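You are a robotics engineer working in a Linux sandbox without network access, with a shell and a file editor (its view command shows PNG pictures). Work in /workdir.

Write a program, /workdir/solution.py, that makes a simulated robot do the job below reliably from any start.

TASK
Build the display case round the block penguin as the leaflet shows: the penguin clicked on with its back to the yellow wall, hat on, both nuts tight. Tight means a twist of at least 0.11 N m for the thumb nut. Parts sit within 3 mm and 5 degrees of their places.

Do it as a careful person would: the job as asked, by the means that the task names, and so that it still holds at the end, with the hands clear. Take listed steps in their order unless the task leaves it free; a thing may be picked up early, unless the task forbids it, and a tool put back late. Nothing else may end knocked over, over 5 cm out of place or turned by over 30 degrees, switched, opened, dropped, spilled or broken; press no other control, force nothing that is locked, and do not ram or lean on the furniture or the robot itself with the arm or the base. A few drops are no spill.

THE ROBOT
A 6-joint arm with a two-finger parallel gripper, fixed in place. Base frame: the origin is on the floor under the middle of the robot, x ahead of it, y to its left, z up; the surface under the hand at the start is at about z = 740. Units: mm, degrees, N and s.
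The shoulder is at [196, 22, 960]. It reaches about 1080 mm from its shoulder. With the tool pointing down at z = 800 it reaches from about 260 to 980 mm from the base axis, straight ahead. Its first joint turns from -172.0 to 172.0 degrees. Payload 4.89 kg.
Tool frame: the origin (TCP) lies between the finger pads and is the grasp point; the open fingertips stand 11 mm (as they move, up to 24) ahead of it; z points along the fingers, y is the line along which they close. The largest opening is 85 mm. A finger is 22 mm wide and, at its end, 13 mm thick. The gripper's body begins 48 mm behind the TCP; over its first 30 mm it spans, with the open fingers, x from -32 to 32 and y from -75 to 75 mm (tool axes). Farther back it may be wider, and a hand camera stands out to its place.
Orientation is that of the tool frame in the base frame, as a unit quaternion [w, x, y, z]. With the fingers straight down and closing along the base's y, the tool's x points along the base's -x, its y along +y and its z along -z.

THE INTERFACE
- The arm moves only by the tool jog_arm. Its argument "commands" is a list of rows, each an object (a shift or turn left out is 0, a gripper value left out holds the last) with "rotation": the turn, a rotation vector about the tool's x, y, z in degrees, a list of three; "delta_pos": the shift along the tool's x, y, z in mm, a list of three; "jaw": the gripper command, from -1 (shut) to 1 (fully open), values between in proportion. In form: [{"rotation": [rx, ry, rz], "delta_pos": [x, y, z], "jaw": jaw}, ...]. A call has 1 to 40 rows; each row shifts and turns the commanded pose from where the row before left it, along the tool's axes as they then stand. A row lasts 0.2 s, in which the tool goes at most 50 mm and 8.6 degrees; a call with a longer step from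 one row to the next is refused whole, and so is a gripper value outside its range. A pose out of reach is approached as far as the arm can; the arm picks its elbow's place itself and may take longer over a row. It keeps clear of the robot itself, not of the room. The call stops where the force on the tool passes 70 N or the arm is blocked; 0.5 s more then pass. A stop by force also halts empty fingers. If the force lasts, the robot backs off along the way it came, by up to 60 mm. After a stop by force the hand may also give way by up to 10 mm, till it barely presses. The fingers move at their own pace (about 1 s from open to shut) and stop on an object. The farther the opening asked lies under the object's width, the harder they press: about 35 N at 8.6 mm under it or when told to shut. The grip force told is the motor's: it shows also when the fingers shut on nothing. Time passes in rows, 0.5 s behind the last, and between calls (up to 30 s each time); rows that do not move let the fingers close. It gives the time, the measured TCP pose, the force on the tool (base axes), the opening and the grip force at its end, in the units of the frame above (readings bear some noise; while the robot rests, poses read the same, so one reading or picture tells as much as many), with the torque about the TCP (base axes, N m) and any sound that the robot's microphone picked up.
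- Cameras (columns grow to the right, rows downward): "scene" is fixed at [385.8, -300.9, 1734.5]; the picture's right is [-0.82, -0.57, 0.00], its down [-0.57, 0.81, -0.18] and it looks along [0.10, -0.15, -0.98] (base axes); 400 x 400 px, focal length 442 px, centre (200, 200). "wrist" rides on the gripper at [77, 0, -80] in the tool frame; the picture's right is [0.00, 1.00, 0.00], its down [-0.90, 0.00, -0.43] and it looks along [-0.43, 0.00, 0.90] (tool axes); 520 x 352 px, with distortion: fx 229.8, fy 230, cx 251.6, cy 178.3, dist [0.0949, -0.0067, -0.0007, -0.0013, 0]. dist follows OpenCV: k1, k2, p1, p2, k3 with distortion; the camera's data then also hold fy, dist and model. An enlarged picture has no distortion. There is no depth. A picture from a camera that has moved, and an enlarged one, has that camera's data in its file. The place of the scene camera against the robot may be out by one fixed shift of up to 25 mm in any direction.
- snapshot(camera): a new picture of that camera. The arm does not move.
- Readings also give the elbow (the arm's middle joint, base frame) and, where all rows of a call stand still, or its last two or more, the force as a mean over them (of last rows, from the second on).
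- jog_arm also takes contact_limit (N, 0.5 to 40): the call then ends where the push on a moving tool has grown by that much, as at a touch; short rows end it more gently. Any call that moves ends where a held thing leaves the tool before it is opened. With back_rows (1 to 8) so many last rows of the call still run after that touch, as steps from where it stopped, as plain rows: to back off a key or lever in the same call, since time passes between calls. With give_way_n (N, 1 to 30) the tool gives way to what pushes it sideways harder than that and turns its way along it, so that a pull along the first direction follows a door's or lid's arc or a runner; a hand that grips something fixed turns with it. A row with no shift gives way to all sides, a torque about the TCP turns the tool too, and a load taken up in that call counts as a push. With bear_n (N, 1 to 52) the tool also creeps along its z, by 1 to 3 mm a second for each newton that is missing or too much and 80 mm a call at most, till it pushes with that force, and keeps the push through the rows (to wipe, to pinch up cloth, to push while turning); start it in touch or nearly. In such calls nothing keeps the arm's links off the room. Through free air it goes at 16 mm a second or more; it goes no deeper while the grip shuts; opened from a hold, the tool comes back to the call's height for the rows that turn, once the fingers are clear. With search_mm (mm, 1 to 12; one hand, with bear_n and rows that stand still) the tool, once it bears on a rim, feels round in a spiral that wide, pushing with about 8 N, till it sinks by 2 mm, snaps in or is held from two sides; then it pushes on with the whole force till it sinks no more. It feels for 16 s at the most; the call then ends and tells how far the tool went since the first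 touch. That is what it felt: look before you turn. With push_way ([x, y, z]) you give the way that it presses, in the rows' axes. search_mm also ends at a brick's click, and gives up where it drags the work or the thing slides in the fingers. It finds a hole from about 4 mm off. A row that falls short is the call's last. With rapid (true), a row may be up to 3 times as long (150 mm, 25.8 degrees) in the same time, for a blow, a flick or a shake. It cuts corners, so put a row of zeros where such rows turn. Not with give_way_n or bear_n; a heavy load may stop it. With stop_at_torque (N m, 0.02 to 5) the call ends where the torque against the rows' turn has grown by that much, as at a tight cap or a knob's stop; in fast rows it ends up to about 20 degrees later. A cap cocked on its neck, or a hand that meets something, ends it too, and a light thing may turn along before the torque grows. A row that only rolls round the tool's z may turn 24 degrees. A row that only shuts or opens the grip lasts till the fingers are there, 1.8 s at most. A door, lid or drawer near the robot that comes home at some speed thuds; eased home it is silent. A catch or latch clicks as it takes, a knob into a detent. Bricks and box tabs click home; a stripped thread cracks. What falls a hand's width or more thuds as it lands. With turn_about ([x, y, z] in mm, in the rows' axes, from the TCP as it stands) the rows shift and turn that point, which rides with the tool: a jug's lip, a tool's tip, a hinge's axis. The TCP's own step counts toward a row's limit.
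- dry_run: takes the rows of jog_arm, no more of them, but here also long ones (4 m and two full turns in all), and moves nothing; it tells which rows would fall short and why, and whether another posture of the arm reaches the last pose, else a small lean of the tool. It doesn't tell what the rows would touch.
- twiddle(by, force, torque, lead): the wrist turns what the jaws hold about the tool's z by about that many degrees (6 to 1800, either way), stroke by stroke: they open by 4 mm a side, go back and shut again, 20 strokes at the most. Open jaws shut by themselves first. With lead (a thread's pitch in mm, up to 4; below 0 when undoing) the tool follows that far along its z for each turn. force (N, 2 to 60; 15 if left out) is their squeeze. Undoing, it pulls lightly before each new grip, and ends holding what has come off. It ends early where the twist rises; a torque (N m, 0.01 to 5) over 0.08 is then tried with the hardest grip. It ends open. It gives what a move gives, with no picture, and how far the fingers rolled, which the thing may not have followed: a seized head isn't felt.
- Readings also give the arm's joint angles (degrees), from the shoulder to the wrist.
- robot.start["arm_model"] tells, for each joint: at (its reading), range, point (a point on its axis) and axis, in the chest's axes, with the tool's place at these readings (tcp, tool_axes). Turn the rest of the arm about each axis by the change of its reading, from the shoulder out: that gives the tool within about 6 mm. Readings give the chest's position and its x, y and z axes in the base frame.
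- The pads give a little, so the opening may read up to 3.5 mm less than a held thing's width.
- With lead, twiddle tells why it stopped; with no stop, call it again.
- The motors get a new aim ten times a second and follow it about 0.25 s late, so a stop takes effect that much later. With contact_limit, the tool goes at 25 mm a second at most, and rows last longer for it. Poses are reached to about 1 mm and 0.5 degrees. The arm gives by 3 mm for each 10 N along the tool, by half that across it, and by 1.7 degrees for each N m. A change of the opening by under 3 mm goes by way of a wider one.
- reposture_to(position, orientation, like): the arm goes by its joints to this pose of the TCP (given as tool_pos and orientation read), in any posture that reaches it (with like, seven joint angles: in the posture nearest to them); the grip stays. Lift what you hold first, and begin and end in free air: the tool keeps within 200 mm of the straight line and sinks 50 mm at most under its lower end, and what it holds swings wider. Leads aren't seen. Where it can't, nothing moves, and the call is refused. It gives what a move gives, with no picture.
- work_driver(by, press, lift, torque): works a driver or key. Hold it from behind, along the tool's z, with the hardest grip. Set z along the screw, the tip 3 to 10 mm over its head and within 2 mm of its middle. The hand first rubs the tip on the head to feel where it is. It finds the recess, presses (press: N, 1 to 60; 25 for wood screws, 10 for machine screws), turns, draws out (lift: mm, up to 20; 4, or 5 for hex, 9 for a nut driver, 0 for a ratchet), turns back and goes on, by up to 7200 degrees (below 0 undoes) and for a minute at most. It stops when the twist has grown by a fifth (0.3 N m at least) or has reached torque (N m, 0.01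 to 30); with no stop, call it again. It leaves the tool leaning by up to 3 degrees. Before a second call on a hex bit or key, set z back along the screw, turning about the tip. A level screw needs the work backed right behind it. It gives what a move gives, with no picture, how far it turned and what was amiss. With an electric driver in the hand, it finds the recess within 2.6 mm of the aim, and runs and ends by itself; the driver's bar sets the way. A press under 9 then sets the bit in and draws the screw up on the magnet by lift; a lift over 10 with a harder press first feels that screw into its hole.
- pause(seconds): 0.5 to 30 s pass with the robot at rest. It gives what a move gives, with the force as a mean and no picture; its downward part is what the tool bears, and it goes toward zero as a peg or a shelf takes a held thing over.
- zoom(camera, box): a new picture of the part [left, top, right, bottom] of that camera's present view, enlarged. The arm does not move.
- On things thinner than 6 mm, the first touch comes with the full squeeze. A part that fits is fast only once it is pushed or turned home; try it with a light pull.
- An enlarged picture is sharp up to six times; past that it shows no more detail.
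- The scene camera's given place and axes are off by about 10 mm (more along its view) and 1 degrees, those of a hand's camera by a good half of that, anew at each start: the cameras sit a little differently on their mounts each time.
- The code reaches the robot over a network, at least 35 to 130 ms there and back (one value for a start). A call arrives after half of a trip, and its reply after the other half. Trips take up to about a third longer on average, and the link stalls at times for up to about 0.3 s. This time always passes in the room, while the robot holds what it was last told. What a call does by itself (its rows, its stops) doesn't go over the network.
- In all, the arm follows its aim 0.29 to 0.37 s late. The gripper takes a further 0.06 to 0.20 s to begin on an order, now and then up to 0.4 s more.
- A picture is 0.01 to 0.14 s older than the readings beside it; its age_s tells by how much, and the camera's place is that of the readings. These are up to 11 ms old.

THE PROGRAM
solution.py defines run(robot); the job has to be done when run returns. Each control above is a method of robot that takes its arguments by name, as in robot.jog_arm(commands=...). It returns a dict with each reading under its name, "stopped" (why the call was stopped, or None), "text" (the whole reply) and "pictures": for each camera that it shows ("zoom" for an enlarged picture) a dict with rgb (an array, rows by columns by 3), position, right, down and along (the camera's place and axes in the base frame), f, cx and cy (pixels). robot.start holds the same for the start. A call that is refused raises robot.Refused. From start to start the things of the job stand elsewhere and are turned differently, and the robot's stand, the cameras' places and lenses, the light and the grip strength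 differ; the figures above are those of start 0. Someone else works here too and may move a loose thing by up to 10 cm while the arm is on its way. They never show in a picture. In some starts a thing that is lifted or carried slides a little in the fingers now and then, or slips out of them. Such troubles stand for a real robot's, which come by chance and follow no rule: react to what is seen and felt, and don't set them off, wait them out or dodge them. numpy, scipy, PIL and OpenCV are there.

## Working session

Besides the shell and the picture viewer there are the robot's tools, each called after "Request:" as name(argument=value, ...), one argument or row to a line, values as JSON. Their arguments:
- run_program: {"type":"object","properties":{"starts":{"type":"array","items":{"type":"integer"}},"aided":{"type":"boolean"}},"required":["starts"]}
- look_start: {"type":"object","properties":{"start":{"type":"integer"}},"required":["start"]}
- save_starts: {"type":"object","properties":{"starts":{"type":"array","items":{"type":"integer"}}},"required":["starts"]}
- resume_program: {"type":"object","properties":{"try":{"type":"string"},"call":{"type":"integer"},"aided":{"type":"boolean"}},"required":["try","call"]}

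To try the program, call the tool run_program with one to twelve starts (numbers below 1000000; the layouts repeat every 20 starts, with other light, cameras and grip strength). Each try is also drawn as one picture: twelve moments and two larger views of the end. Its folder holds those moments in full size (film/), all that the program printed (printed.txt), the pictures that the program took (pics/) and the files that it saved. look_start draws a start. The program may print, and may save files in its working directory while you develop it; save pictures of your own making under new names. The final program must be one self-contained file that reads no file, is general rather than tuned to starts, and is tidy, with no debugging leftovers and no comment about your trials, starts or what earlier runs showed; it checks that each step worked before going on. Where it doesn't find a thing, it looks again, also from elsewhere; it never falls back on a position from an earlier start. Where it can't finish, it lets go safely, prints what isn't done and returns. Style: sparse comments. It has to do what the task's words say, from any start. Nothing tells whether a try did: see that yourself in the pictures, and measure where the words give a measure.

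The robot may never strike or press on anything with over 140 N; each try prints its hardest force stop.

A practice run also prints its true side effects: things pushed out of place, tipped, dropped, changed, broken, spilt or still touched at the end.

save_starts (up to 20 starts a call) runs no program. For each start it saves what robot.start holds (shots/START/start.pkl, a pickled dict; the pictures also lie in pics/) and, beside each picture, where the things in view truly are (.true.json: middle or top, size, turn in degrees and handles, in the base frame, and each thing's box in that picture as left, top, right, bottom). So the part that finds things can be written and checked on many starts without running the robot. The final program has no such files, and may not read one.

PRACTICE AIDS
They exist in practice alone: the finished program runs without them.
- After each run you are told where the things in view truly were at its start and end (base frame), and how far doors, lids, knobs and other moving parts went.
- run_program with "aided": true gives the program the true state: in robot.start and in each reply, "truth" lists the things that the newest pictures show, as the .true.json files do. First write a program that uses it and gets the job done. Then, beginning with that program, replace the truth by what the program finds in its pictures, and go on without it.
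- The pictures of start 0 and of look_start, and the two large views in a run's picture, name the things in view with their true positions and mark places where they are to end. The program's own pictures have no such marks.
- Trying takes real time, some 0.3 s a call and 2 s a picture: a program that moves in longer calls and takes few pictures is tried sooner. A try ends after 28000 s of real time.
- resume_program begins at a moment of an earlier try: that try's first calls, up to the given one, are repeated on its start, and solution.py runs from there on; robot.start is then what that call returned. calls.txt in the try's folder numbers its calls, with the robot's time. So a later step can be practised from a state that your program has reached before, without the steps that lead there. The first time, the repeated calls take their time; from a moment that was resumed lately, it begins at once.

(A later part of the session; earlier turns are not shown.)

```bash
cd /workdir; ls; wc -l src/*.py; cat src/a_geom.py src/b_models.py
```

```text
base.py
dbg.py
dev.py
e1.py
e2.py
e3.py
e4.py
e5.py
e6.py
g1.py
g2.py
g3.py
g4.py
m.py
mount0.pkl
pics
runs
shots
solution.py
src
src_old
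start0
t1.py
t2.py
t3.py
t4.py
t5.py
t6.py
t7.py
t8.py
t_boards.py
t_common.py
t_j.py
t_setup.py
tab.py
truth.py
v
  154 src/a_geom.py
   86 src/b_models.py
  183 src/c_fit.py
  141 src/d_find.py
  130 src/e_arm.py
  694 total
"""Builds the display case round the block penguin.

Every part is a model of convex solids. The models are found in the wrist camera's pictures by
colour, fitted to their edges, and used again to keep the hand clear of its surroundings.
"""
import functools
import itertools

import cv2
import numpy as np
from scipy import ndimage
from scipy.spatial import ConvexHull
from scipy.spatial.transform import Rotation


# ---------------------------------------------------------------- geometry

def rot(v):
    return Rotation.from_rotvec(v, degrees=True).as_matrix()


def rotvec(R):
    return Rotation.from_matrix(R[:3, :3]).as_rotvec(degrees=True)


def frame(p=(0, 0, 0), R=None):
    T = np.eye(4)
    T[:3, 3] = p
    if R is not None:
        T[:3, :3] = R
    return T


def shift(x=0.0, y=0.0, z=0.0):
    return frame((x, y, z))


def turn(x=0.0, y=0.0, z=0.0):
    return frame(R=rot([x, y, z]))


def inv(T):
    return frame(-T[:3, :3].T @ T[:3, 3], T[:3, :3].T)


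def apply(T, P):
    return np.asarray(P, float) @ T[:3, :3].T + T[:3, 3]


def unit(v):
    return v / np.maximum(np.linalg.norm(v, axis=-1, keepdims=True), 1e-9)


def wrap(a, period=360.0):
    return (a + period / 2) % period - period / 2


def yaw_of(T):
    return np.degrees(np.arctan2(T[1, 0], T[0, 0]))


def tilt_of(T):
    return np.degrees(np.arccos(np.clip(abs(T[2, 2]), 0, 1)))


def gap(A, B):
    return np.linalg.norm(A[:3, 3] - B[:3, 3])


class Solid:
    """A convex piece of one colour."""

    def __init__(self, points, colour, creases=False, edges=True):
        self.points, self.colour, self.creases = np.asarray(points, float), colour, creases
        hull = ConvexHull(self.points)
        eq = hull.equations
        self.planes = eq[np.unique(eq.round(5), axis=0, return_index=True)[1]]
        self.facets = self.points[hull.simplices], eq[:, :3]
        self.edges = [(*self.points[np.delete(hull.simplices[i], k)], eq[i, :3], eq[j, :3])
                      for i in range(len(eq)) for k, j in enumerate(hull.neighbors[i])
                      if edges and i < j and eq[i, :3] @ eq[j, :3] < 0.9999]


def box(x, y, z, colour=None, bevel=0.0, **options):
    x, y, z = [(-s, s) if np.isscalar(s) else sorted(s) for s in (x, y, z)]
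    points = [(a, b, c) for a in x for b in y for c in (z[0], z[1] - bevel)]
    if bevel:
        points += [(a, b, z[1]) for a in (x[0] + bevel, x[1] - bevel) for b in (y[0] + bevel, y[1] - bevel)]
    return Solid(points, colour, **options)


def lathe(x, y, profile, colour, sides=24, **options):
    angles = np.arange(sides) * 2 * np.pi / sides
    return Solid([(x + r * np.cos(a), y + r * np.sin(a), z) for r, z in profile for a in angles], colour, **options)


class Model:
    def __init__(self, solids, step=2.0):
        self.solids = solids
        self.planes = np.vstack([s.planes for s in solids])
        self.starts = np.cumsum([0] + [len(s.planes) for s in solids[:-1]])
        self.colours = np.array([s.colour for s in solids])
        self.corners = np.vstack([s.points for s in solids])
        self.centre = (self.corners.min(0) + self.corners.max(0)) / 2
        self.radius = np.linalg.norm(self.corners - self.centre, axis=1).max()
        rows = []
        for i, s in enumerate(solids):
            for a, b, n1, n2 in s.edges:
                length = np.linalg.norm(b - a)
                count = int(np.clip(length / step + 0.53, 1, 30))
                if length > 0.45:
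                    rows += [(*(a + (b - a) * (k + 0.5) / count), *(b - a) / length, *n1, *n2, i, s.creases)
                             for k in range(count)]
        rows = np.array(rows).reshape(-1, 14)
        own = rows[:, 12].astype(int)
        merged = (self.depth(rows[:, :3]) < 0.02) & (self.colours == self.colours[own][:, None])
        self.samples = rows[merged.sum(1) < 2]

    @functools.cache
    def surface(self, spacing):
        """Points spread over the outside, with the normal and the colour at each."""
        rng = np.random.default_rng(0)
        points, normals, colours = [], [], []
        for s in self.solids:
            corners, facing = s.facets
            area = np.linalg.norm(np.cross(corners[:, 1] - corners[:, 0], corners[:, 2] - corners[:, 0]), axis=1) / 2
            count = int(area.sum() / spacing ** 2) + 1
            which = np.searchsorted(np.cumsum(area), (np.arange(count) + 0.5) / count * area.sum())
            points.append((corners[which] * rng.dirichlet([1, 1, 1], count)[..., None]).sum(1))
            normals.append(facing[which])
            colours += [s.colour] * count
        points, normals = np.vstack(points), np.vstack(normals)
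        outside = self.depth(points + 0.1 * normals).min(1) > 0
        return points[outside], normals[outside], np.array(colours)[outside]

    def skin(self):
        """Points along the edges and over the faces, for clearance checks."""
        along = [np.linspace(a, b, int(np.linalg.norm(b - a) / 4) + 2) for s in self.solids for a, b, _, _ in s.edges]
        return np.vstack(along + [self.surface(7.0)[0]])

    def depth(self, P):
        """Signed distance (a lower bound) from each point to each solid."""
        return np.maximum.reduceat(P @ self.planes[:, :3].T + self.planes[:, 3], self.starts, axis=1)

    def cast(self, eye, P, grow=0.0):
        """Where the rays from eye to P (0 to 1) enter each solid; inf where they miss."""
        start = self.planes[:, :3] @ eye + self.planes[:, 3] - grow
        rate = (P - eye) @ self.planes[:, :3].T
        rate[np.abs(rate) < 1e-9] = 1e-9
        t = -start / rate
        enter = np.maximum.reduceat(np.where(rate < 0, t, 0), self.starts, axis=1)
        leave = np.minimum.reduceat(np.where(rate > 0, t, np.inf), self.starts, axis=1)
        return np.where(enter < leave, enter, np.inf)


# ---------------------------------------------------------------- the parts

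RGB = dict(dark=(45, 45, 48), floor=(150, 150, 148), metal=(150, 152, 160), peg=(125, 127, 135), gold=(175, 135, 30),
           red=(150, 35, 35), white=(200, 200, 200), board=(175, 175, 175), wood=(165, 120, 80), pane=(150, 165, 175),
           hole=(25, 22, 20))


def colour_step(front, behind):
    if not behind:
        return np.zeros(3)
    a, b = np.array(RGB[front], float), np.array(RGB[behind], float)
    d = a - b
    tint = d - d.mean()
    if np.linalg.norm(tint) > 45 and min(a.max(), b.max()) > 100:
        return unit(tint)
    return unit(d) if np.linalg.norm(d) > 110 else np.zeros(3)


def post_solids(x=0.0, y=0.0, z=0.0):
    return [box((x + a * 2.13, x + a * 8.9), (y + b * 2.13, y + b * 8.9), (z, z + 100), 'metal', creases=True)
            for a in (-1, 1) for b in (-1, 1)] + [
        box((x - 5.42, x + 5.42), (y - 5.42, y + 5.42), (z, z + 99.99), 'metal', creases=True)]


def rod(x, y, top):
    return lathe(x, y, [(2.4, BASE), (2.4, top - 1.5), (1.4, top)], 'metal', 12, creases=True)


# The plinth's origin is the middle of its underside; the yellow wall is on its +y side.
CORNER, BASE, FLOOR, POST_TOP, ROD_TOP = 46.0, 20.0, 24.0, 120.0, 135.4
HEAD, LID_THICK, PEG = 66.0, 5.0, 9.5
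PLINTH = Model([box(61.7, 61.7, (0, BASE), 'dark', 0.6), box(44, 36.6, (BASE, FLOOR), 'floor'),
                box(36.6, 44, (BASE, FLOOR - 0.01), 'floor'),
                box(7.75, 7.75, (FLOOR, FLOOR + PEG), 'peg', 1.3, creases=True),
                box(40, (CORNER - 1.5, CORNER + 1.5), (BASE, 119), 'gold')]
               + [s for x in (-CORNER, CORNER)
                  for s in (*post_solids(x, CORNER, BASE), rod(x, CORNER, 126), rod(x, -CORNER, ROD_TOP))], 2.5)
PENGUIN = Model([box(24.7, 16.7, (0, 42), 'dark'), box(16.7, 16.7, (41, HEAD + 0.2), 'dark'),
                 box(7.75, 7.75, (HEAD + 0.2, HEAD + PEG), 'peg', 1.3), box(8.6, (-24.7, -16.7), (48, 54), 'gold'),
                 box(15.5, (-16.8, -16.7), (6, 40), 'white', edges=False)]
                + [s for a in (-1, 1) for s in (box((a * 7.4, a * 24.6), (-24.7, -16.7), (0, 6), 'gold'),
                                                box((a * 24, a * 32.7), 8.7, (12, 36), 'dark'))], 1.5)
HAT = Model([box(16.5, 16.5, (0, 18), 'red'), box(8.6, 8.6, (18, 24), 'white')], 1.0)
POST = Model(post_solids(), 1.5)
PANE = Model([box(40, 1.5, (0, 99), 'pane', creases=True)])
LID = Model([box(58, 58, (0, LID_THICK), 'dark'), lathe(0, 0, [(12.9, LID_THICK), (12.9, 25)], 'dark', edges=False),
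             lathe(0, 0, [(13, 25), (13, 26), (12, 27)], 'gold')])
NUT = Model([lathe(0, 0, [(11.3, 3), (11.3, 13.5), (10.8, 14)], 'gold', 32),
             lathe(0, 0, [(7, 0), (7, 3)], 'gold', 12, edges=False),
             lathe(0, 0, [(2.6, 14), (2.6, 14.05)], 'hole', 16)], 1.0)

# The work board's origin is the middle of its top; +y points away from the robot, to the leaflet.
BOARD_THICK, BOARD_HALF = 8.0, np.array([300.0, 155.0])
SLOTS, PINS = [(-200, -110), (-200, -55), (-200, 0)], [(190, -100), (260, -100)]
PLATE = Model([box(*BOARD_HALF, (-BOARD_THICK, 0), 'board')], 8.0)
RACKS = Model([box((x - 44.8, x + 44.8), (y + s * 2.4, y + s * 11.8), (0, 20), 'wood')
               for x, y in SLOTS for s in (-1, 1)], 3.0)
BOARD = Model(PLATE.solids + RACKS.solids, 6.0)
BOARD_ON_TABLE = Model([box(*BOARD_HALF + 30, (-8.2, -8.1), 'table')] + BOARD.solids, 1e3)
KEEP_OUT = Model([box(2000, 2000, (-100, -BOARD_THICK)), box(*BOARD_HALF, (-BOARD_THICK, 0)),
                  box((345, 700), 400, (-BOARD_THICK, 45)),
                  Solid([(x, y, z) for x in (-340, 350) for y, z in ((180, -8), (315, 262), (450, 262), (450, -8))],
                        None)], 1e3)


def tip_reach(opening):
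    """How far the fingertips stand ahead of the TCP."""
    return np.sqrt(57.0 ** 2 - (opening / 2 - 5.2) ** 2) - 32.3


@functools.cache
def hand_model(opening, with_camera=True):
    y, z = opening / 2, tip_reach(opening)
    solids = [box(32, 45, (-85, -48)), box(39, 42, (-260, -78))]
    if with_camera:
        solids += [box((62, 102), 18, (-112, -70)), box((30, 70), 5, (-112, -90))]
    for s in (-1, 1):
        solids += [box(11, (s * y, s * (y + 7.5)), (z - 38, z)),
                   box(8, (s * (y + 7), s * (y + 13.5)), (z - 38, z - 4)),
                   box(14, (s * (y + 10), s * (y + 33)), (z - 58, z - 39)),
                   box(14, (s * 60, s * 75), (-95, -30)),
                   Solid([(a, s * (b + c), d) for a in (-19.5, 19.5) for c in (-6, 6)
                          for b, d in ((y + 7.5, z - 38), (y + 7.5, z - 46), (12.7, -78))], None)]
    return Model(solids, step=1e3)
```

```bash
cd /workdir; cat src/c_fit.py src/d_find.py
```

```text
# ---------------------------------------------------------------- pictures and edge fitting

class View:
    """A wrist picture, with the hand's pose and the camera's corrected mount."""

    def __init__(self, picture, camera, opening):
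        self.camera, self.opening = camera, opening
        self.rgb = np.asarray(picture['rgb'], np.float32)
        self.smooth = cv2.GaussianBlur(self.rgb, (0, 0), 0.7)
        self.f, self.c = picture['f'], np.array([picture['cx'], picture['cy']]) - 0.5
        self.stated = stated_pose(picture)

    @property
    def hand(self):
        return self.stated @ inv(self.camera.on_hand)

    @property
    def pose(self):
        return self.stated @ self.camera.error

    @property
    def eye(self):
        return self.pose[:3, 3]

    def project(self, P):
        X = apply(inv(self.pose), P)
        return X[..., :2] / np.maximum(X[..., 2:], 1e-3) * self.f + self.c

    def rays(self, uv):
        d = (np.asarray(uv, float) - self.c) / self.f
        return np.concatenate([d, np.ones_like(d[..., :1])], -1) @ self.pose[:3, :3].T

    def on_plane(self, uv, z):
        d = self.rays(uv)
        return self.eye + d * (z - self.eye[2]) / d[..., 2:]

    def inside(self, uv, margin=2):
        h, w = self.rgb.shape[:2]
        return (uv.min(-1) > margin) & (uv[..., 0] < w - 1 - margin) & (uv[..., 1] < h - 1 - margin)

    def unhidden(self, P, others=()):
        free = np.ones(len(P), bool)
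        for model, T in [(hand_model(round(self.opening), False), self.hand), *others]:
            free &= model.cast(apply(inv(T), self.eye), apply(inv(T), P), 0.6).min(1) > 1
        return free


def stated_pose(picture):
    u, _, vt = np.linalg.svd(np.array([picture['right'], picture['down'], picture['along']], float).T)
    return frame(picture['position'], u @ vt)


def sample(image, uv):
    uv = uv.astype(np.float32)
    return cv2.remap(image, uv[..., 0], uv[..., 1], cv2.INTER_LINEAR, borderMode=cv2.BORDER_REPLICATE)


def visible_edges(model, T, view, others, ground):
    """Edge points to be seen: index, outward direction and the colour step (zero if unknown)."""
    eye = apply(inv(T), view.eye)
    S = model.samples
    ray = unit(S[:, :3] - eye)
    front1, front2 = (ray * S[:, 6:9]).sum(1) < 0, (ray * S[:, 9:12]).sum(1) < 0
    outline = front1 != front2
    crease = front1 & front2 & (S[:, 13] > 0) & ((S[:, 6:9] * S[:, 9:12]).sum(1) < 0.5)
    index = np.flatnonzero((outline | crease) & view.inside(view.project(apply(T, S[:, :3])), 4)
                           & (np.abs((ray * S[:, 3:6]).sum(1)) < 0.995))
    S, ray, outline = S[index], ray[index], outline[index]
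    P, own = S[:, :3], S[:, 12].astype(int)
    out = unit(np.cross(ray, S[:, 3:6]))
    out *= np.sign((out * (S[:, 6:9] + S[:, 9:12])).sum(1) + 1e-9)[:, None]
    inner, outer = model.cast(eye, P - 0.03 * out), model.cast(eye, P + 0.03 * out)
    reach = np.linalg.norm(P - eye, axis=1)
    keep = np.isfinite(inner.min(1)) & (inner.argmin(1) == own) & ((outer.min(1) - 1) * reach > -0.8)
    behind = np.where(np.isfinite(outer.min(1)), model.colours[outer.argmin(1)], ground or '')
    apart = (np.minimum(outer.min(1), 9) - 1) * reach > 1.5
    step = np.array([colour_step(a, b) for a, b in zip(model.colours[own], behind)]).reshape(-1, 3)
    step[~outline] = 0
    keep &= step.any(1) | ((S[:, 13] > 0) & (apart | ~outline)) | ((behind == '') & outline)
    keep &= view.unhidden(apply(T, P), others)
    return index[keep], out[keep], step[keep]


class Profiles:
    """The edge strength across each visible model edge, and how a change of pose moves it."""

    def __init__(self, model, T, view, reach, pivot, others, ground):
        self.index, out, step = visible_edges(model, T, view, others, ground)
        S = model.samples[self.index]
        to_camera = inv(view.pose) @ T
        X = apply(to_camera, S[:, :3])
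        uv = view.project(apply(T, S[:, :3]))
        along = unit(view.project(apply(T, S[:, :3] + 0.1 * S[:, 3:6])) - uv)
        normal = along[:, ::-1] * [1, -1]
        normal *= np.sign(((view.project(apply(T, S[:, :3] + 0.1 * out)) - uv) * normal).sum(1))[:, None]
        self.pixel = X[:, 2] / view.f
        self.uv, self.normal = uv, normal
        g = np.c_[normal, -(normal * X[:, :2]).sum(1) / X[:, 2]]
        h = g @ (to_camera @ pivot)[:3, :3]
        self.J = np.c_[h, np.radians(np.cross(apply(inv(pivot), S[:, :3]), h)), -g, -np.radians(np.cross(X, g))]
        self.offsets = np.linspace(-reach, reach, 81)
        if not len(S):
            self.strength = np.zeros((0, 81))
            return
        at = uv[:, None] + normal[:, None] * (self.offsets / self.pixel[:, None])[..., None]
        half = np.maximum(0.7, reach / 60 / self.pixel)[:, None, None] * normal[:, None]
        change = sum(sample(view.smooth, at - half + k * along[:, None])
                     - sample(view.smooth, at + half + k * along[:, None]) for k in (-2, 0, 2)) / 3
        known = step.any(1)[:, None]
        strength = np.where(known, np.maximum((change * step[:, None]).sum(2), 0), np.linalg.norm(change, axis=2))
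        self.strength = strength * view.inside(at, 1)


class Fit:
    def __init__(self, T, share, count, spread):
        self.T, self.share, self.count, self.spread = T, share, count, spread

    def good(self, share=0.6, count=25):
        return self.share >= share and self.count >= count


def best_shift(J, strength, offsets, sigma):
    """The pose change that lays most edges on strong picture edges, by a shrinking random search."""
    rng = np.random.default_rng(0)
    cell = offsets[1] - offsets[0]
    score = strength / (0.5 * strength.max(1, keepdims=True) + 0.5 * strength + 5)
    rows = np.arange(len(J))
    pool, spread = np.zeros((1, 6)), np.minimum(sigma, 0.5 * offsets[-1] / (np.sqrt((J ** 2).mean(0)) + 1e-9))
    for width, count in ((5, 2500), (5, 800), (3, 800), (3, 600), (1, 500), (1, 400)):
        table = ndimage.uniform_filter1d(ndimage.maximum_filter1d(score, width, axis=1), 3, axis=1)
        table = np.pad(table, ((0, 0), (1, 1)))
        pool = np.vstack([pool, pool[rng.integers(len(pool), size=count)] + rng.normal(size=(count, 6)) * spread])
        at = np.clip(np.rint((pool @ J.T - offsets[0]) / cell).astype(int) + 1, 0, table.shape[1] - 1)
        total = table[rows, at].mean(1) - 0.002 * ((pool / sigma) ** 2).sum(1)
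        pool, spread = pool[np.argsort(-total)[:12]], spread * 0.5
    return pool[0]


def nearest_peaks(strength, offsets, expected, width):
    left, mid, right = strength[:, :-2], strength[:, 1:-1], strength[:, 2:]
    peak = (mid >= left) & (mid > right) & (mid > 3)
    where = offsets[1:-1] + (offsets[1] - offsets[0]) * 0.5 * (right - left) / np.maximum(2 * mid - left - right, 1e-6)
    merit = peak * mid * np.exp(-0.5 * ((where - expected[:, None]) / width[:, None]) ** 2)
    rows, k = np.arange(len(mid)), merit.argmax(1)
    return where[rows, k], np.where(merit[rows, k] > 0.05, mid[rows, k], 0)


def fit_edges(model, T, views, sigma, reach=3.0, pivot=np.eye(4), others=(), ground='board', prior=None,
              calibrate=False, tight=0.25):
    """Fits the model's pose to the pictures. sigma bounds shift and turn in the pivot's axes."""
    sigma = np.maximum(sigma, 1e-3)
    prior, camera = T if prior is None else prior, views[0].camera
    free = 12 if calibrate else 6
    weight0 = 1 / np.r_[sigma, 6, 6, 6, 1, 1, 1][:free] ** 2
    stages = [(reach, True)] * (reach > 1.6) + [(reach / 2.5, True)] * (reach > 5)
    stages += [(min(reach, 2.0), False), (1.2, False)]
    for span, search in stages:
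        sets = [Profiles(model, T, v, span, pivot, others, ground) for v in views]
        J, strength, pixel = [np.concatenate([getattr(s, k) for s in sets]) for k in ('J', 'strength', 'pixel')]
        if len(J) < 8:
            return Fit(T, 0.0, 0, np.full(6, np.inf))
        offsets, J = sets[0].offsets, J[:, :free]
        D, E = inv(pivot) @ inv(T) @ prior @ pivot, inv(camera.error)
        home = np.r_[D[:3, 3], rotvec(D), E[:3, 3], rotvec(E)][:free]
        delta = np.zeros(free)
        if search and not calibrate:
            few = slice(None, None, len(J) // 500 + 1)
            delta[:6] = best_shift(J[few], strength[few], offsets, sigma)
        first = span / 2 if calibrate else max(span / 6, 0.4)
        for width in np.geomspace(first, tight if span < 2.1 else first / 2, 6):
            width = np.hypot(width, 0.4 * pixel)
            where, height = nearest_peaks(strength, offsets, J @ delta, 1.5 * width)
            miss = (where - J @ delta) / width
            w = height / (height + 12) / (1 + miss ** 2) ** 2 / (0.3 ** 2 + pixel ** 2)
            H = J.T @ (J * w[:, None]) + np.diag(weight0)
            delta = np.linalg.solve(H, J.T @ (w * where) + weight0 * home)
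        T = T @ pivot @ frame(delta[:3], rot(delta[3:6])) @ inv(pivot)
        if calibrate:
            camera.error = camera.error @ frame(delta[6:9], rot(delta[9:]))
    hit = (height > 4) & (np.abs(where - J @ delta) < np.hypot(1.4 * tight, 0.7 * pixel))
    return Fit(T, hit.mean(), int(hit.sum()), np.sqrt(np.diag(np.linalg.inv(H)))[:6])


# ---------------------------------------------------------------- finding things by colour

SHADES = dict(dark=0, gold=1, hole=1, red=2, wood=3, table=3, board=4, floor=4, white=4, peg=4, metal=5, pane=6)
TELLING = np.array([1, 1, 1, 1, 0.3, 0.3, 1])


def ramp(x, zero, one):
    return np.clip((x - zero) / (one - zero), 0, 1)


def guess_white(view):
    pixels = view.smooth[::4, ::4].reshape(-1, 3)
    pixels = pixels[pixels.sum(1) > np.median(pixels.sum(1))]
    tint = np.ptp(pixels, axis=1) / pixels.max(1)
    return np.median(pixels[tint < np.percentile(tint, 40)], axis=0)


def silhouette(view, points, grow=0):
    mask = np.zeros(view.rgb.shape[:2], np.uint8)
    points = points[apply(inv(view.pose), points)[:, 2] > 5]
    if len(points) > 2:
        hull = cv2.convexHull(np.rint(np.clip(view.project(points), -4000, 4000)).astype(np.int32))
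        cv2.fillConvexPoly(mask, hull, 1)
        if grow:
            cv2.polylines(mask, [hull], True, 1, 2 * grow + 1)
    return mask > 0


class Shades:
    """How much each pixel looks like each material, leaving out what known things account for."""

    def __init__(self, view, white, known=(), held=()):
        self.view = view
        c = view.smooth / white
        level = c.max(2) + 0.03
        warm, red = (c[..., 0] - c[..., 2]) / level, (c[..., 0] - c[..., 1]) / level
        plain, lit = ramp(np.abs(warm), 0.2, 0.1), ramp(level, 0.42, 0.6)
        around = ndimage.grey_closing(level, 41)
        self.maps = np.array([
            (1 - lit) * ramp(warm, 0.5, 0.3),
            ramp(warm, 0.36, 0.5) * ramp(red, 0.45, 0.33) * ramp(level, 0.12, 0.25),
            ramp(red, 0.25, 0.42),
            ramp(warm, 0.1, 0.2) * ramp(warm, 0.6, 0.45) * ramp(level, 0.3, 0.5),
            plain * lit,
            plain * ramp(level, 0.25, 0.4) * ramp(level / around, 0.96, 0.86),
            lit * np.maximum(ramp(warm, -0.01, -0.045), ramp(np.abs(warm - 0.15), 0.1, 0.05))], np.float32)
        for model, T in known:
            grow = int(3 * view.f / gap(T, view.pose)) + 1
            for s in model.solids:
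                if s.colour in SHADES:
                    self.maps[SHADES[s.colour], silhouette(view, apply(T, s.points), grow)] = 0
        self.open = np.pad(np.ones(np.array(level.shape) - 2, np.float32), 1)
        for model, T in [(hand_model(round(view.opening), False), view.hand), *held]:
            for s in model.solids:
                self.open[silhouette(view, apply(T, s.points), 3)] = 0

    def pixels(self, X):
        h, w = self.open.shape
        scale = self.view.f / np.maximum(X[..., 2], 1)
        u, v = (np.clip(X[..., k] * scale + self.view.c[k] + 0.5, 0, n - 1).astype(int) for k, n in enumerate((w, h)))
        return v * w + u


@functools.cache
def appearance(model):
    """Surface points with their material, and what each counts for when seen from each of many ways."""
    spacing = np.sqrt(len(model.surface(model.radius / 8)[0]) / 400) * model.radius / 8
    points, normals, colours = model.surface(spacing)
    z, angle = np.linspace(-0.995, 0.995, 160), np.arange(160) * 2.39996
    ways = np.c_[np.sqrt(1 - z ** 2) * np.cos(angle), np.sqrt(1 - z ** 2) * np.sin(angle), z]
    weights = [np.maximum(normals @ w, 0) * (model.cast(model.centre + 9 * model.radius * w,
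                                                        points + 0.1 * normals).min(1) > 1) for w in ways]
    shade, weights = np.array([SHADES[c] for c in colours]), np.array(weights, np.float32)
    which = np.unique(colours, return_inverse=True)[1]
    weights *= TELLING[shade] / np.sqrt(np.bincount(which, weights.mean(0))[which] + 0.1)
    return points, shade, np.bincount(shade, weights.sum(0)).argmax(), ways, weights


def likeness(model, poses, shades):
    """For each pose, how well the colours agree with the model and end round it (0 to 1)."""
    if len(poses) > 3000:
        return np.concatenate([likeness(model, poses[i:i + 3000], shades) for i in range(0, len(poses), 3000)])
    points, shade, main, ways, weights = appearance(model)
    angles = np.arange(16) * np.pi / 8
    ring = 1.25 * model.radius * np.c_[np.cos(angles), np.sin(angles), 0 * angles]
    agree, seen, whole, spill = np.zeros((4, len(poses)))
    for s in shades:
        M = (inv(s.view.pose) @ poses).astype(np.float32)
        centre = M[:, :3, :3] @ model.centre + M[:, :3, 3]
        w = weights[(np.einsum('nij,ni->nj', M[:, :3, :3], -centre) @ ways.T).argmax(1)]
        at = s.pixels(points.astype(np.float32) @ M[:, :3, :3].transpose(0, 2, 1) + M[:, None, :3, 3])
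        whole += w.sum(1) / len(shades)
        w = w * s.open.ravel()[at]
        agree += (w * s.maps.ravel()[at + shade * s.open.size]).sum(1)
        seen += w.sum(1)
        at = s.pixels(centre[:, None] + ring)
        spill += w.sum(1) * (s.open.ravel()[at] * s.maps[main].ravel()[at]).mean(1) * (main != SHADES['wood'])
    return (agree - 0.7 * spill) / np.maximum(seen, 0.7 * whole)


def polish(model, T, shades, sigma, rounds=6):
    """The best pose near T by a shrinking random search; sigma is in the base's axes."""
    rng = np.random.default_rng(0)
    pool, sigma = T[None], np.array(sigma, float)
    for _ in range(rounds):
        tries = pool[rng.integers(len(pool), size=200)]
        steps = rng.normal(size=(200, 6)) * sigma
        centres = tries[:, :3, :3] @ model.centre + tries[:, :3, 3] + steps[:, :3]
        tries[:, :3, :3] = rot(steps[:, 3:]) @ tries[:, :3, :3]
        tries[:, :3, 3] = centres - tries[:, :3, :3] @ model.centre
        pool = np.vstack([pool, tries])
        score = likeness(model, pool, shades)
        pool, sigma = pool[np.argsort(-score)[:8]], sigma * 0.65
    return score.max(), pool[0]


def search(model, attitudes, spots, shades, count):
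    """The best few separate poses, with the model's middle over one of the spots (on their ground)."""
    main, poses = appearance(model)[2], []
    for R in attitudes:
        middles = spots + [0, 0, ((model.centre - model.corners) @ R[2]).max()]
        promise = np.zeros(len(spots))
        for s in shades:
            size = int(model.radius * s.view.f / np.linalg.norm(spots.mean(0) - s.view.eye)) + 1
            blurred = cv2.blur(s.maps[main] * s.open, (size, size))
            promise += blurred.ravel()[s.pixels(apply(inv(s.view.pose), middles))]
        middles = middles[np.argsort(-promise)[:min(int((promise > 0.05).sum()), 30000 // len(attitudes))]]
        poses.append(np.tile(frame(R=R), (len(middles), 1, 1)))
        poses[-1][:, :3, 3] = middles - R @ model.centre
    poses, found = np.vstack(poses), []
    score = likeness(model, poses, shades) if len(poses) else []
    while len(found) < count + 5 and len(poses):
        T = poses[score.argmax()]
        step = model.radius / 10
        found.append(polish(model, T, shades, [step, step, 1, 0, 0, 8]))
        apart = np.linalg.norm((poses - found[-1][1]) @ [*model.centre, 1], axis=1) > min(model.radius, 45)
        apart[score.argmax()] = False
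        poses, score = poses[apart], score[apart]
    return sorted(found, key=lambda f: -f[0])[:count]
```

```bash
cd /workdir; cat src/e_arm.py dbg.py dev.py e6.py truth.py
```

```text
# ---------------------------------------------------------------- the arm and its camera

DOWN = frame(R=np.diag([-1.0, 1.0, -1.0]))
WRIST_BACK, WRIST_RANGE = 242.0, 166.0


class Failed(Exception):
    pass


def facing(p, heading, pitch=0.0):
    """The hand pointing down with its camera looking along heading; pitch raises the view."""
    return shift(*p) @ turn(z=heading) @ DOWN @ turn(y=-pitch)


def raised(T, dz):
    return shift(z=dz) @ T


def lean_of(T):
    return np.degrees(np.arccos(np.clip(-T[2, 2], -1, 1)))


def jaw_for(opening):
    return float(np.clip(opening / 42.5 - 1, -1, 1))


class Arm:
    def __init__(self, robot):
        self.robot = robot
        self.read(robot.start)
        self.aim = self.at.copy()
        model = robot.start['arm_model']
        self.pivot = np.array(model['point'][0][:2])
        self.side = (np.array(model['tcp'][:2]) - self.pivot) @ model['axis'][1][:2]

    def read(self, reply):
        w, x, y, z = reply['orientation']
        self.at = frame(reply['tool_pos'], Rotation.from_quat([x, y, z, w]).as_matrix())
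        self.opening, self.stopped = reply['grip_width'], reply['stopped']
        self.force = np.array(reply.get('mean force', reply['force']))
        self.heard = str(reply.get('heard') or '')
        return reply

    def unrolled(self, p, way):
        """The hand at p, pointing that way, with the last joint at zero."""
        x, y = (p - WRIST_BACK * way)[:2] - self.pivot
        angle = np.arctan2(y, x) - np.arcsin(np.clip(self.side / np.hypot(x, y), -1, 1))
        across = unit(np.cross([-np.sin(angle), np.cos(angle), 0], way))
        return frame(p, np.c_[across, np.cross(way, across), way])

    def roll(self, T):
        return yaw_of(inv(self.unrolled(T[:3, 3], T[:3, 2])) @ T)

    def reaches(self, T):
        wrist = apply(T, [0, 0, -WRIST_BACK])
        return abs(self.roll(T)) < WRIST_RANGE and 300 < np.hypot(*wrist[:2]) < 950

    def rows(self, start, goal, step):
        """Rows along a straight line, on which the last joint keeps within its range."""
        ends = np.array([[*T[:3, 3], *T[:3, 2], self.roll(T)] for T in (start, goal)])
        for count in itertools.count(int(max(gap(start, goal) / step, np.ptp(ends[:, 6]) / 12)) + 1):
            poses = [self.unrolled(s[:3], unit(s[3:6])) @ turn(z=s[6]) for s in np.linspace(*ends, count + 1)]
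            steps = [inv(a) @ b for a, b in zip(poses, poses[1:])]
            if max(np.linalg.norm(rotvec(D)) for D in steps) < 8.4:
                return [dict(delta_pos=D[:3, 3].tolist(), rotation=rotvec(D).tolist()) for D in steps]

    def move(self, *poses, step=40.0, settle=1, opening=None, **options):
        """Goes through the poses; False if the arm was stopped on the way."""
        rows = [row for a, b in zip((self.aim, *poses), poses) for row in self.rows(a, b, step)]
        rows += [{}] * settle
        if opening is not None:
            rows[0]['jaw'] = jaw_for(opening)
        heard = ''
        for i in range(0, len(rows), 40):
            self.read(self.robot.jog_arm(commands=rows[i:i + 40], **options))
            heard += self.heard
            if self.stopped:
                break
        self.heard = heard
        self.aim = self.at.copy() if self.stopped or 'bear_n' in options else poses[-1].copy()
        return not self.stopped

    def grip(self, opening):
        self.read(self.robot.jog_arm(commands=[dict(jaw=jaw_for(opening)), {}, {}]))


class Camera:
    """The wrist camera: on_hand is its stated mount, error what calibration adds to that."""

    def __init__(self, robot, arm):
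        self.robot, self.arm = robot, arm
        self.lens = robot.start['pictures']['wrist']
        self.on_hand, self.readings = inv(arm.at) @ stated_pose(self.lens), 1
        self.error = np.eye(4)

    @property
    def mount(self):
        return self.on_hand @ self.error

    def pose_for(self, target, distance, heading, pitch=0.0):
        """The hand's pose that puts the target on the camera's axis."""
        T = facing((0, 0, 0), heading, pitch)
        return shift(*(target - apply(T @ self.mount, [0, 0, distance]))) @ T

    def shoot(self, points=None, margin=6.0):
        """An enlarged picture that takes in these points, or the whole view."""
        lens, arm = self.lens, self.arm
        size = np.array(lens['rgb'].shape[1::-1], float)
        low, high = 0 * size, size
        if points is not None:
            X = apply(inv(arm.at @ self.mount), points)
            X[:, 2] = np.maximum(X[:, 2], 20)
            xy = X[:, :2] / X[:, 2:]
            r2 = np.minimum((xy ** 2).sum(1, keepdims=True), 2)
            uv = xy * (1 + lens['dist'][0] * r2 + lens['dist'][1] * r2 ** 2) * lens['f'] + [lens['cx'], lens['cy']]
            pad = margin * lens['f'] / X[:, 2:]
            low, high = np.clip((uv - pad).min(0), 0, size), np.clip((uv + pad).max(0), 0, size)
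        half = size / 2 * np.clip(((high - low) / size).max(), 1 / 6, 0.96)
        middle = np.clip((low + high) / 2, half, size - half)
        reply = self.robot.zoom(camera='wrist', box=[int(round(v)) for v in (*(middle - half), *(middle + half))])
        view = View(reply['pictures']['zoom'], self, arm.opening)
        if self.readings < 12:
            self.readings += 1
            D = inv(view.hand) @ arm.at
            self.on_hand = frame(-D[:3, 3] / self.readings, rot(-rotvec(D) / self.readings)) @ self.on_hand
        arm.aim = view.hand  # a picture tells the hand's pose more finely than the arm's readings do
        return view


# ======== debug hooks
import pickle, time
np.set_printoptions(precision=2, suppress=True, linewidth=200)
DBG = dict(n=0, views=0, truth=None, t=0)
def P6(T):
    return 'p=%s r=%s' % (T[:3, 3], rotvec(T))
def note(*a):
    print('[%3d %.0fs]' % (DBG.get('calls', 0), DBG['t']), *a)
def _overlay(m, T, v, others, ground, text):
    im = cv2.resize(v.rgb[:, :, ::-1].astype(np.uint8), None, fx=1.5, fy=1.5, interpolation=cv2.INTER_CUBIC)
    i, o, st = visible_edges(m, T, v, others, ground)
    for u, k in zip(v.project(apply(T, m.samples[i, :3])), st.any(1)):
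        cv2.circle(im, tuple(np.rint(((u + .5) * 1.5 - .5) * 8).astype(int)), 7, (0, 255, 0) if k else (255, 0, 255), -1, cv2.LINE_AA, 3)
    cv2.putText(im, text, (3, im.shape[0] - 6), 0, 0.5, (0, 0, 255), 1)
    return im
_fit = fit_edges
def fit_edges(model, T, views, sigma, reach=3.0, pivot=np.eye(4), others=(), ground='board', **kw):
    f = _fit(model, T, views, sigma, reach, pivot, others, ground, **kw)
    name = ([k for k, v in globals().items() if v is model] + ['model'])[0]
    DBG['n'] += 1
    D = inv(pivot) @ inv(T) @ f.T @ pivot
    note('fit%03d' % DBG['n'], name, 'views', [getattr(v, 'id', 0) for v in views], 'share %.2f n %d' % (f.share, f.count), 'd', np.r_[D[:3, 3], rotvec(D)], 'at', f.T[:3, 3], 'yaw %.2f tilt %.2f' % (yaw_of(f.T), tilt_of(f.T)))
    cv2.imwrite('f%03d_%s.jpg' % (DBG['n'], name), _overlay(model, f.T, views[-1], others, ground, '%s %.2f %d' % (name, f.share, f.count)), [1, 88])
    return f
_shoot = Camera.shoot
def shoot(self, *a, **k):
    v = _shoot(self, *a, **k)
    DBG['views'] += 1; v.id = DBG['views']
    pickle.dump(dict(rgb=v.rgb.astype(np.uint8), f=v.f, c=v.c, S=v.stated, opening=v.opening, on_hand=self.on_hand, error=self.error, at=self.arm.at, truth=DBG['truth']), open('v%03d.pkl' % v.id, 'wb'))
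    return v
Camera.shoot = shoot
class Spy:
    def __init__(s, r):
        s.r = r; s.start = r.start; s.Refused = r.Refused; DBG['truth'] = r.start.get('truth'); DBG['calls'] = 0
    def __getattr__(s, k):
        def call(**kw):
            d = getattr(s.r, k)(**kw)
            DBG['calls'] += 1; DBG['t'] = d.get('t', DBG['t'])
            if d.get('truth'): DBG['truth'] = d['truth']
            extra = {a: b for a, b in d.items() if not a.startswith('stopped') and a not in ('stopped', 'text', 't', 'tool_pos', 'orientation', 'force', 'torque', 'grip_width', 'grip_force', 'joint angles', 'elbow', "joints allow a turn about the tool's z of", 'chest position', 'chest axes', 'truth', 'pictures', 'mean force')}
            opts = {a: b for a, b in kw.items() if a != 'commands'}
            if 'tool_pos' in d and (opts or d['stopped'] or extra or np.linalg.norm(d['force']) > 4):
                note('   ', k, opts, '->', (d['stopped'] or '-')[:60].replace('the force on the tool changed by as much ', 'TOUCH '), d['tool_pos'], 'F', d.get('mean force', d['force']), 'M', d['torque'], 'w', d['grip_width'], d['grip_force'], extra or '')
            return d
        return call
_run = run
def run(robot):
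    t = time.process_time()
    try:
        _run(Spy(robot))
    finally:
        print('cpu', time.process_time() - t)
import pickle,glob,sys
def load(*names):
    src=''.join(open(f'/workdir/src/{n}').read() for n in names)
    return compile(src,'solution_src','exec')
exec(load('a_geom.py','b_models.py','c_fit.py','d_find.py'))
np.set_printoptions(precision=2,suppress=True,linewidth=170)
class Cam:
    def __init__(s,start):
        q=start['orientation'];H=frame(start['tool_pos'],Rotation.from_quat([*q[1:],q[0]]).as_matrix())
        s.stated=inv(H)@stated_pose(start['pictures']['wrist']);s.mount=s.stated.copy()
def overlay(items,v,sc=2,others=(),ground='board'):
    im=cv2.resize(v.rgb[:,:,::-1].astype(np.uint8),None,fx=sc,fy=sc,interpolation=cv2.INTER_CUBIC)
    for m,T in items:
        i,o,st=visible_edges(m,T,v,others,ground)
        for u,k in zip(v.project(apply(T,m.samples[i,:3])),st.any(1)):
            cv2.circle(im,tuple(np.rint(((u+.5)*sc-.5)*8).astype(int)),9,(0,255,0) if k else (255,0,255),-1,cv2.LINE_AA,3)
    return im
def grid(ims,cols,out):
    H=max(i.shape[0] for i in ims);W=max(i.shape[1] for i in ims)
    r=[np.pad(i,((0,H-i.shape[0]),(0,W-i.shape[1]),(0,0))) for i in ims]
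    while len(r)%cols:r.append(r[0]*0)
    cv2.imwrite(out,np.vstack([np.hstack(r[i:i+cols]) for i in range(0,len(r),cols)]))
def dimfit(build,D,keys,T,views,sig,cal=False,spans=(3,2,1.2,1,1),ground='board',width=None):
    cam=views[0].camera
    for span in spans:
        m=build(D);Js=[];S=[];px=[]
        from scipy.spatial import cKDTree
        def key(S): 
            t=S[:,3:6]; return np.c_[S[:,:3],S[:,12]*10,np.abs(t)]
        ms=[]
        for k in keys:
            m2=build({**D,k:D[k]+1e-3});d=(m2.samples[cKDTree(key(m2.samples)).query(key(m.samples))[1],:3]-m.samples[:,:3])/1e-3
            d[np.abs(d).max(1)>5]=0;ms.append(d)
        for v in views:
            p=Profiles(m,T,v,span,np.eye(4),(),ground)
            cols=[]
            cols=[(p.J[:,:3]*d[p.index]).sum(1) for d in ms]
            Js.append(np.column_stack([p.J]+cols));S.append(p.strength);px.append(p.pixel)
        J=np.vstack(Js);S=np.vstack(S);px=np.concatenate(px)
        w0=1/np.r_[np.maximum(sig,1e-3),np.array([6,6,6,1,1,1])*(1 if cal else 1e-4),[3]*len(keys)]**2
        dl=np.zeros(J.shape[1])
        for wd in np.geomspace(span/2,max(span/6,0.15),8):
            wd=np.hypot(wd,.4*px)
            wh,h=nearest_peaks(S,p.offsets,J@dl,1.5*wd);mi=(wh-J@dl)/wd
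            w=h/(h+12)/(1+mi**2)**2/(0.3**2+px**2)
            H=J.T@(J*w[:,None])+np.diag(w0);dl=np.linalg.solve(H,J.T@(w*wh))
        T=T@frame(dl[:3],rot(dl[3:6]));cam.error=cam.error@frame(dl[6:9],rot(dl[9:12]))
        D={**D,**{k:D[k]+x for k,x in zip(keys,dl[12:])}}
        r=(wh-J@dl)[h>4]
    sd=np.sqrt(np.diag(np.linalg.inv(H)));E=cam.error
    print('n',len(J),'med',np.median(np.abs(r)).round(3),'T',T[:3,3],yaw_of(T).round(2),tilt_of(T).round(2),'cam',E[:3,3],rotvec(E),'sd',sd[:12])
    print({k:(round(float(D[k]),2),round(float(s),2)) for k,s in zip(keys,sd[12:])})
    return D,T
def loadviews(run, ids=None, cam=None, usemount=False):
    fs=sorted(glob.glob(f'/workdir/runs/{run}/v[0-9]*.pkl')) if ids is None else [f'/workdir/runs/{run}/v{i:03d}.pkl' for i in ids]
    out=[]
    for f in fs:
        d=pickle.load(open(f,'rb'))
        if 'S' not in d: d.update(S=d['hand']@d['stated'],on_hand=d['stated'],error=inv(d['stated'])@d['mount'])
        if cam is None: cam=Cam.__new__(Cam)
        cam.on_hand=d['on_hand'];cam.error=d['error'] if usemount else np.eye(4)
        if 'jpg' in d: d['rgb']=cv2.imdecode(d['jpg'],1)
        S=d['S'];v=View(dict(rgb=d['rgb'],f=d['f'],cx=d['c'][0]+.5,cy=d['c'][1]+.5,position=S[:3,3],right=S[:3,0],down=S[:3,1],along=S[:3,2]),cam,d['opening'])
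        v.truth,v.at=d['truth'],d['at'];v.id=int(f[-7:-4]);out.append(v)
    return out
import truth as TR
NAMES={'case plinth':'PLINTH','case lid':'LID','block penguin':'PENGUIN','red bobble hat':'HAT','thumb nut':'NUT','corner post':'POST','acrylic pane':'PANE'}
def trueposes(s):
    out=[]
    for t in TR.things(s):
        if t['name'] in NAMES:
            n=NAMES[t['name']];T=shift(*t['centre'][:2],t['foot_top_z'][0])@turn(z=t['yaw'])
            if n=='PENGUIN':T=T@shift(y=4)
            out.append((n,T,t['tilt']))
    b,y=TR.board(s)
    return out,shift(*b,748)@turn(z=y)
exec(open('dev.py').read())
import time
def yaws(period,step=15): return [rot([0,0,a]) for a in np.arange(0,period,step)]
def gridpts(xs,ys): return np.array([(x,y,0.) for x in xs for y in ys])
for s in range(20,30):
    t0=time.time()
    vs=loadviews(f'015_start{s}');tp,B0=trueposes(s)
    W=guess_white(vs[0]);sh=[Shades(vs[0],W)]
    C=vs[0].on_plane(vs[0].c,740)
    sc,B=search(BOARD_ON_TABLE,yaws(360,10),C+gridpts(*[np.arange(-240,241,20)]*2),sh,1)[0]
    D=inv(B0)@B;print(s,'board %.2f'%sc,likeness(BOARD_ON_TABLE,B0[None],sh),D[:3,3],'%.1f'%yaw_of(D),W,'%.1fs'%(time.time()-t0))
    f=fit_edges(BOARD,B,vs,[10,10,5,0,0,2],20,ground='wood');B=f.T;D=inv(B0)@B;print('    fit %.2f %d'%(f.share,f.count),D[:3,3],'%.1f'%yaw_of(D))
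    P=apply(B,gridpts(np.arange(-280,281,20),np.arange(-140,141,20)));W=np.median(sample(vs[0].smooth,vs[0].project(P)[None])[0],0)
    known=[]
    for n,per,cnt in (('PLINTH',360,1),('LID',90,1),('PENGUIN',360,1),('HAT',90,1),('NUT',1,2)):
        t0=time.time();m=globals()[n];st=m.radius/4.5
        G=gridpts(np.arange(-350,341,st),np.arange(-200,191,st));G[(np.abs(G[:,:2])>BOARD_HALF).any(1),2]=-8
        sh=[Shades(v,W,known) for v in vs[1:]]
        r=search(m,yaws(per),apply(B,G),sh,cnt+1);o=''
        for sc,T in r[:cnt]:
            T0,tl=min([(T0,tl) for k,T0,tl in tp if k==n],key=lambda x:gap(x[0],T));D=inv(T0)@T
            o+=' %.2f %s %.0f t%d;'%(sc,D[:3,3].round(),wrap(yaw_of(D),per),tl);known.append((m,T))
        print('   ',n,o,'next %.2f'%(r[cnt][0] if len(r)>cnt else 0),'%.1fs'%(time.time()-t0))
import json,numpy as np
def things(s):
    d={}
    out=[]
    for c in ('scene','wrist'):
        for t in json.load(open(f'/workdir/shots/{s%20}/pics/000_{c}.true.json'))['things']:
            if not any(o['name']==t['name'] and o['centre']==t['centre'] for o in out): out.append(t)
    return out
def board(s):
    T=things(s)
    posts=sorted([t['centre'][:2] for t in T if t['name']=='corner post'],key=lambda p:-p[0])
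    panes=sorted([t['centre'][:2] for t in T if t['name']=='acrylic pane'],key=lambda p:p[0])
    A=np.array([(190,-100),(260,-100),(-200,-108.5),(-200,-53.5),(-200,1.5)],float);B=np.array(posts+panes)
    a,b=A-A.mean(0),B-B.mean(0)
    yaw=np.arctan2((a[:,0]*b[:,1]-a[:,1]*b[:,0]).sum(),(a*b).sum())
    R=np.array([[np.cos(yaw),-np.sin(yaw)],[np.sin(yaw),np.cos(yaw)]])
    return B.mean(0)-R@A.mean(0),np.degrees(yaw)
```

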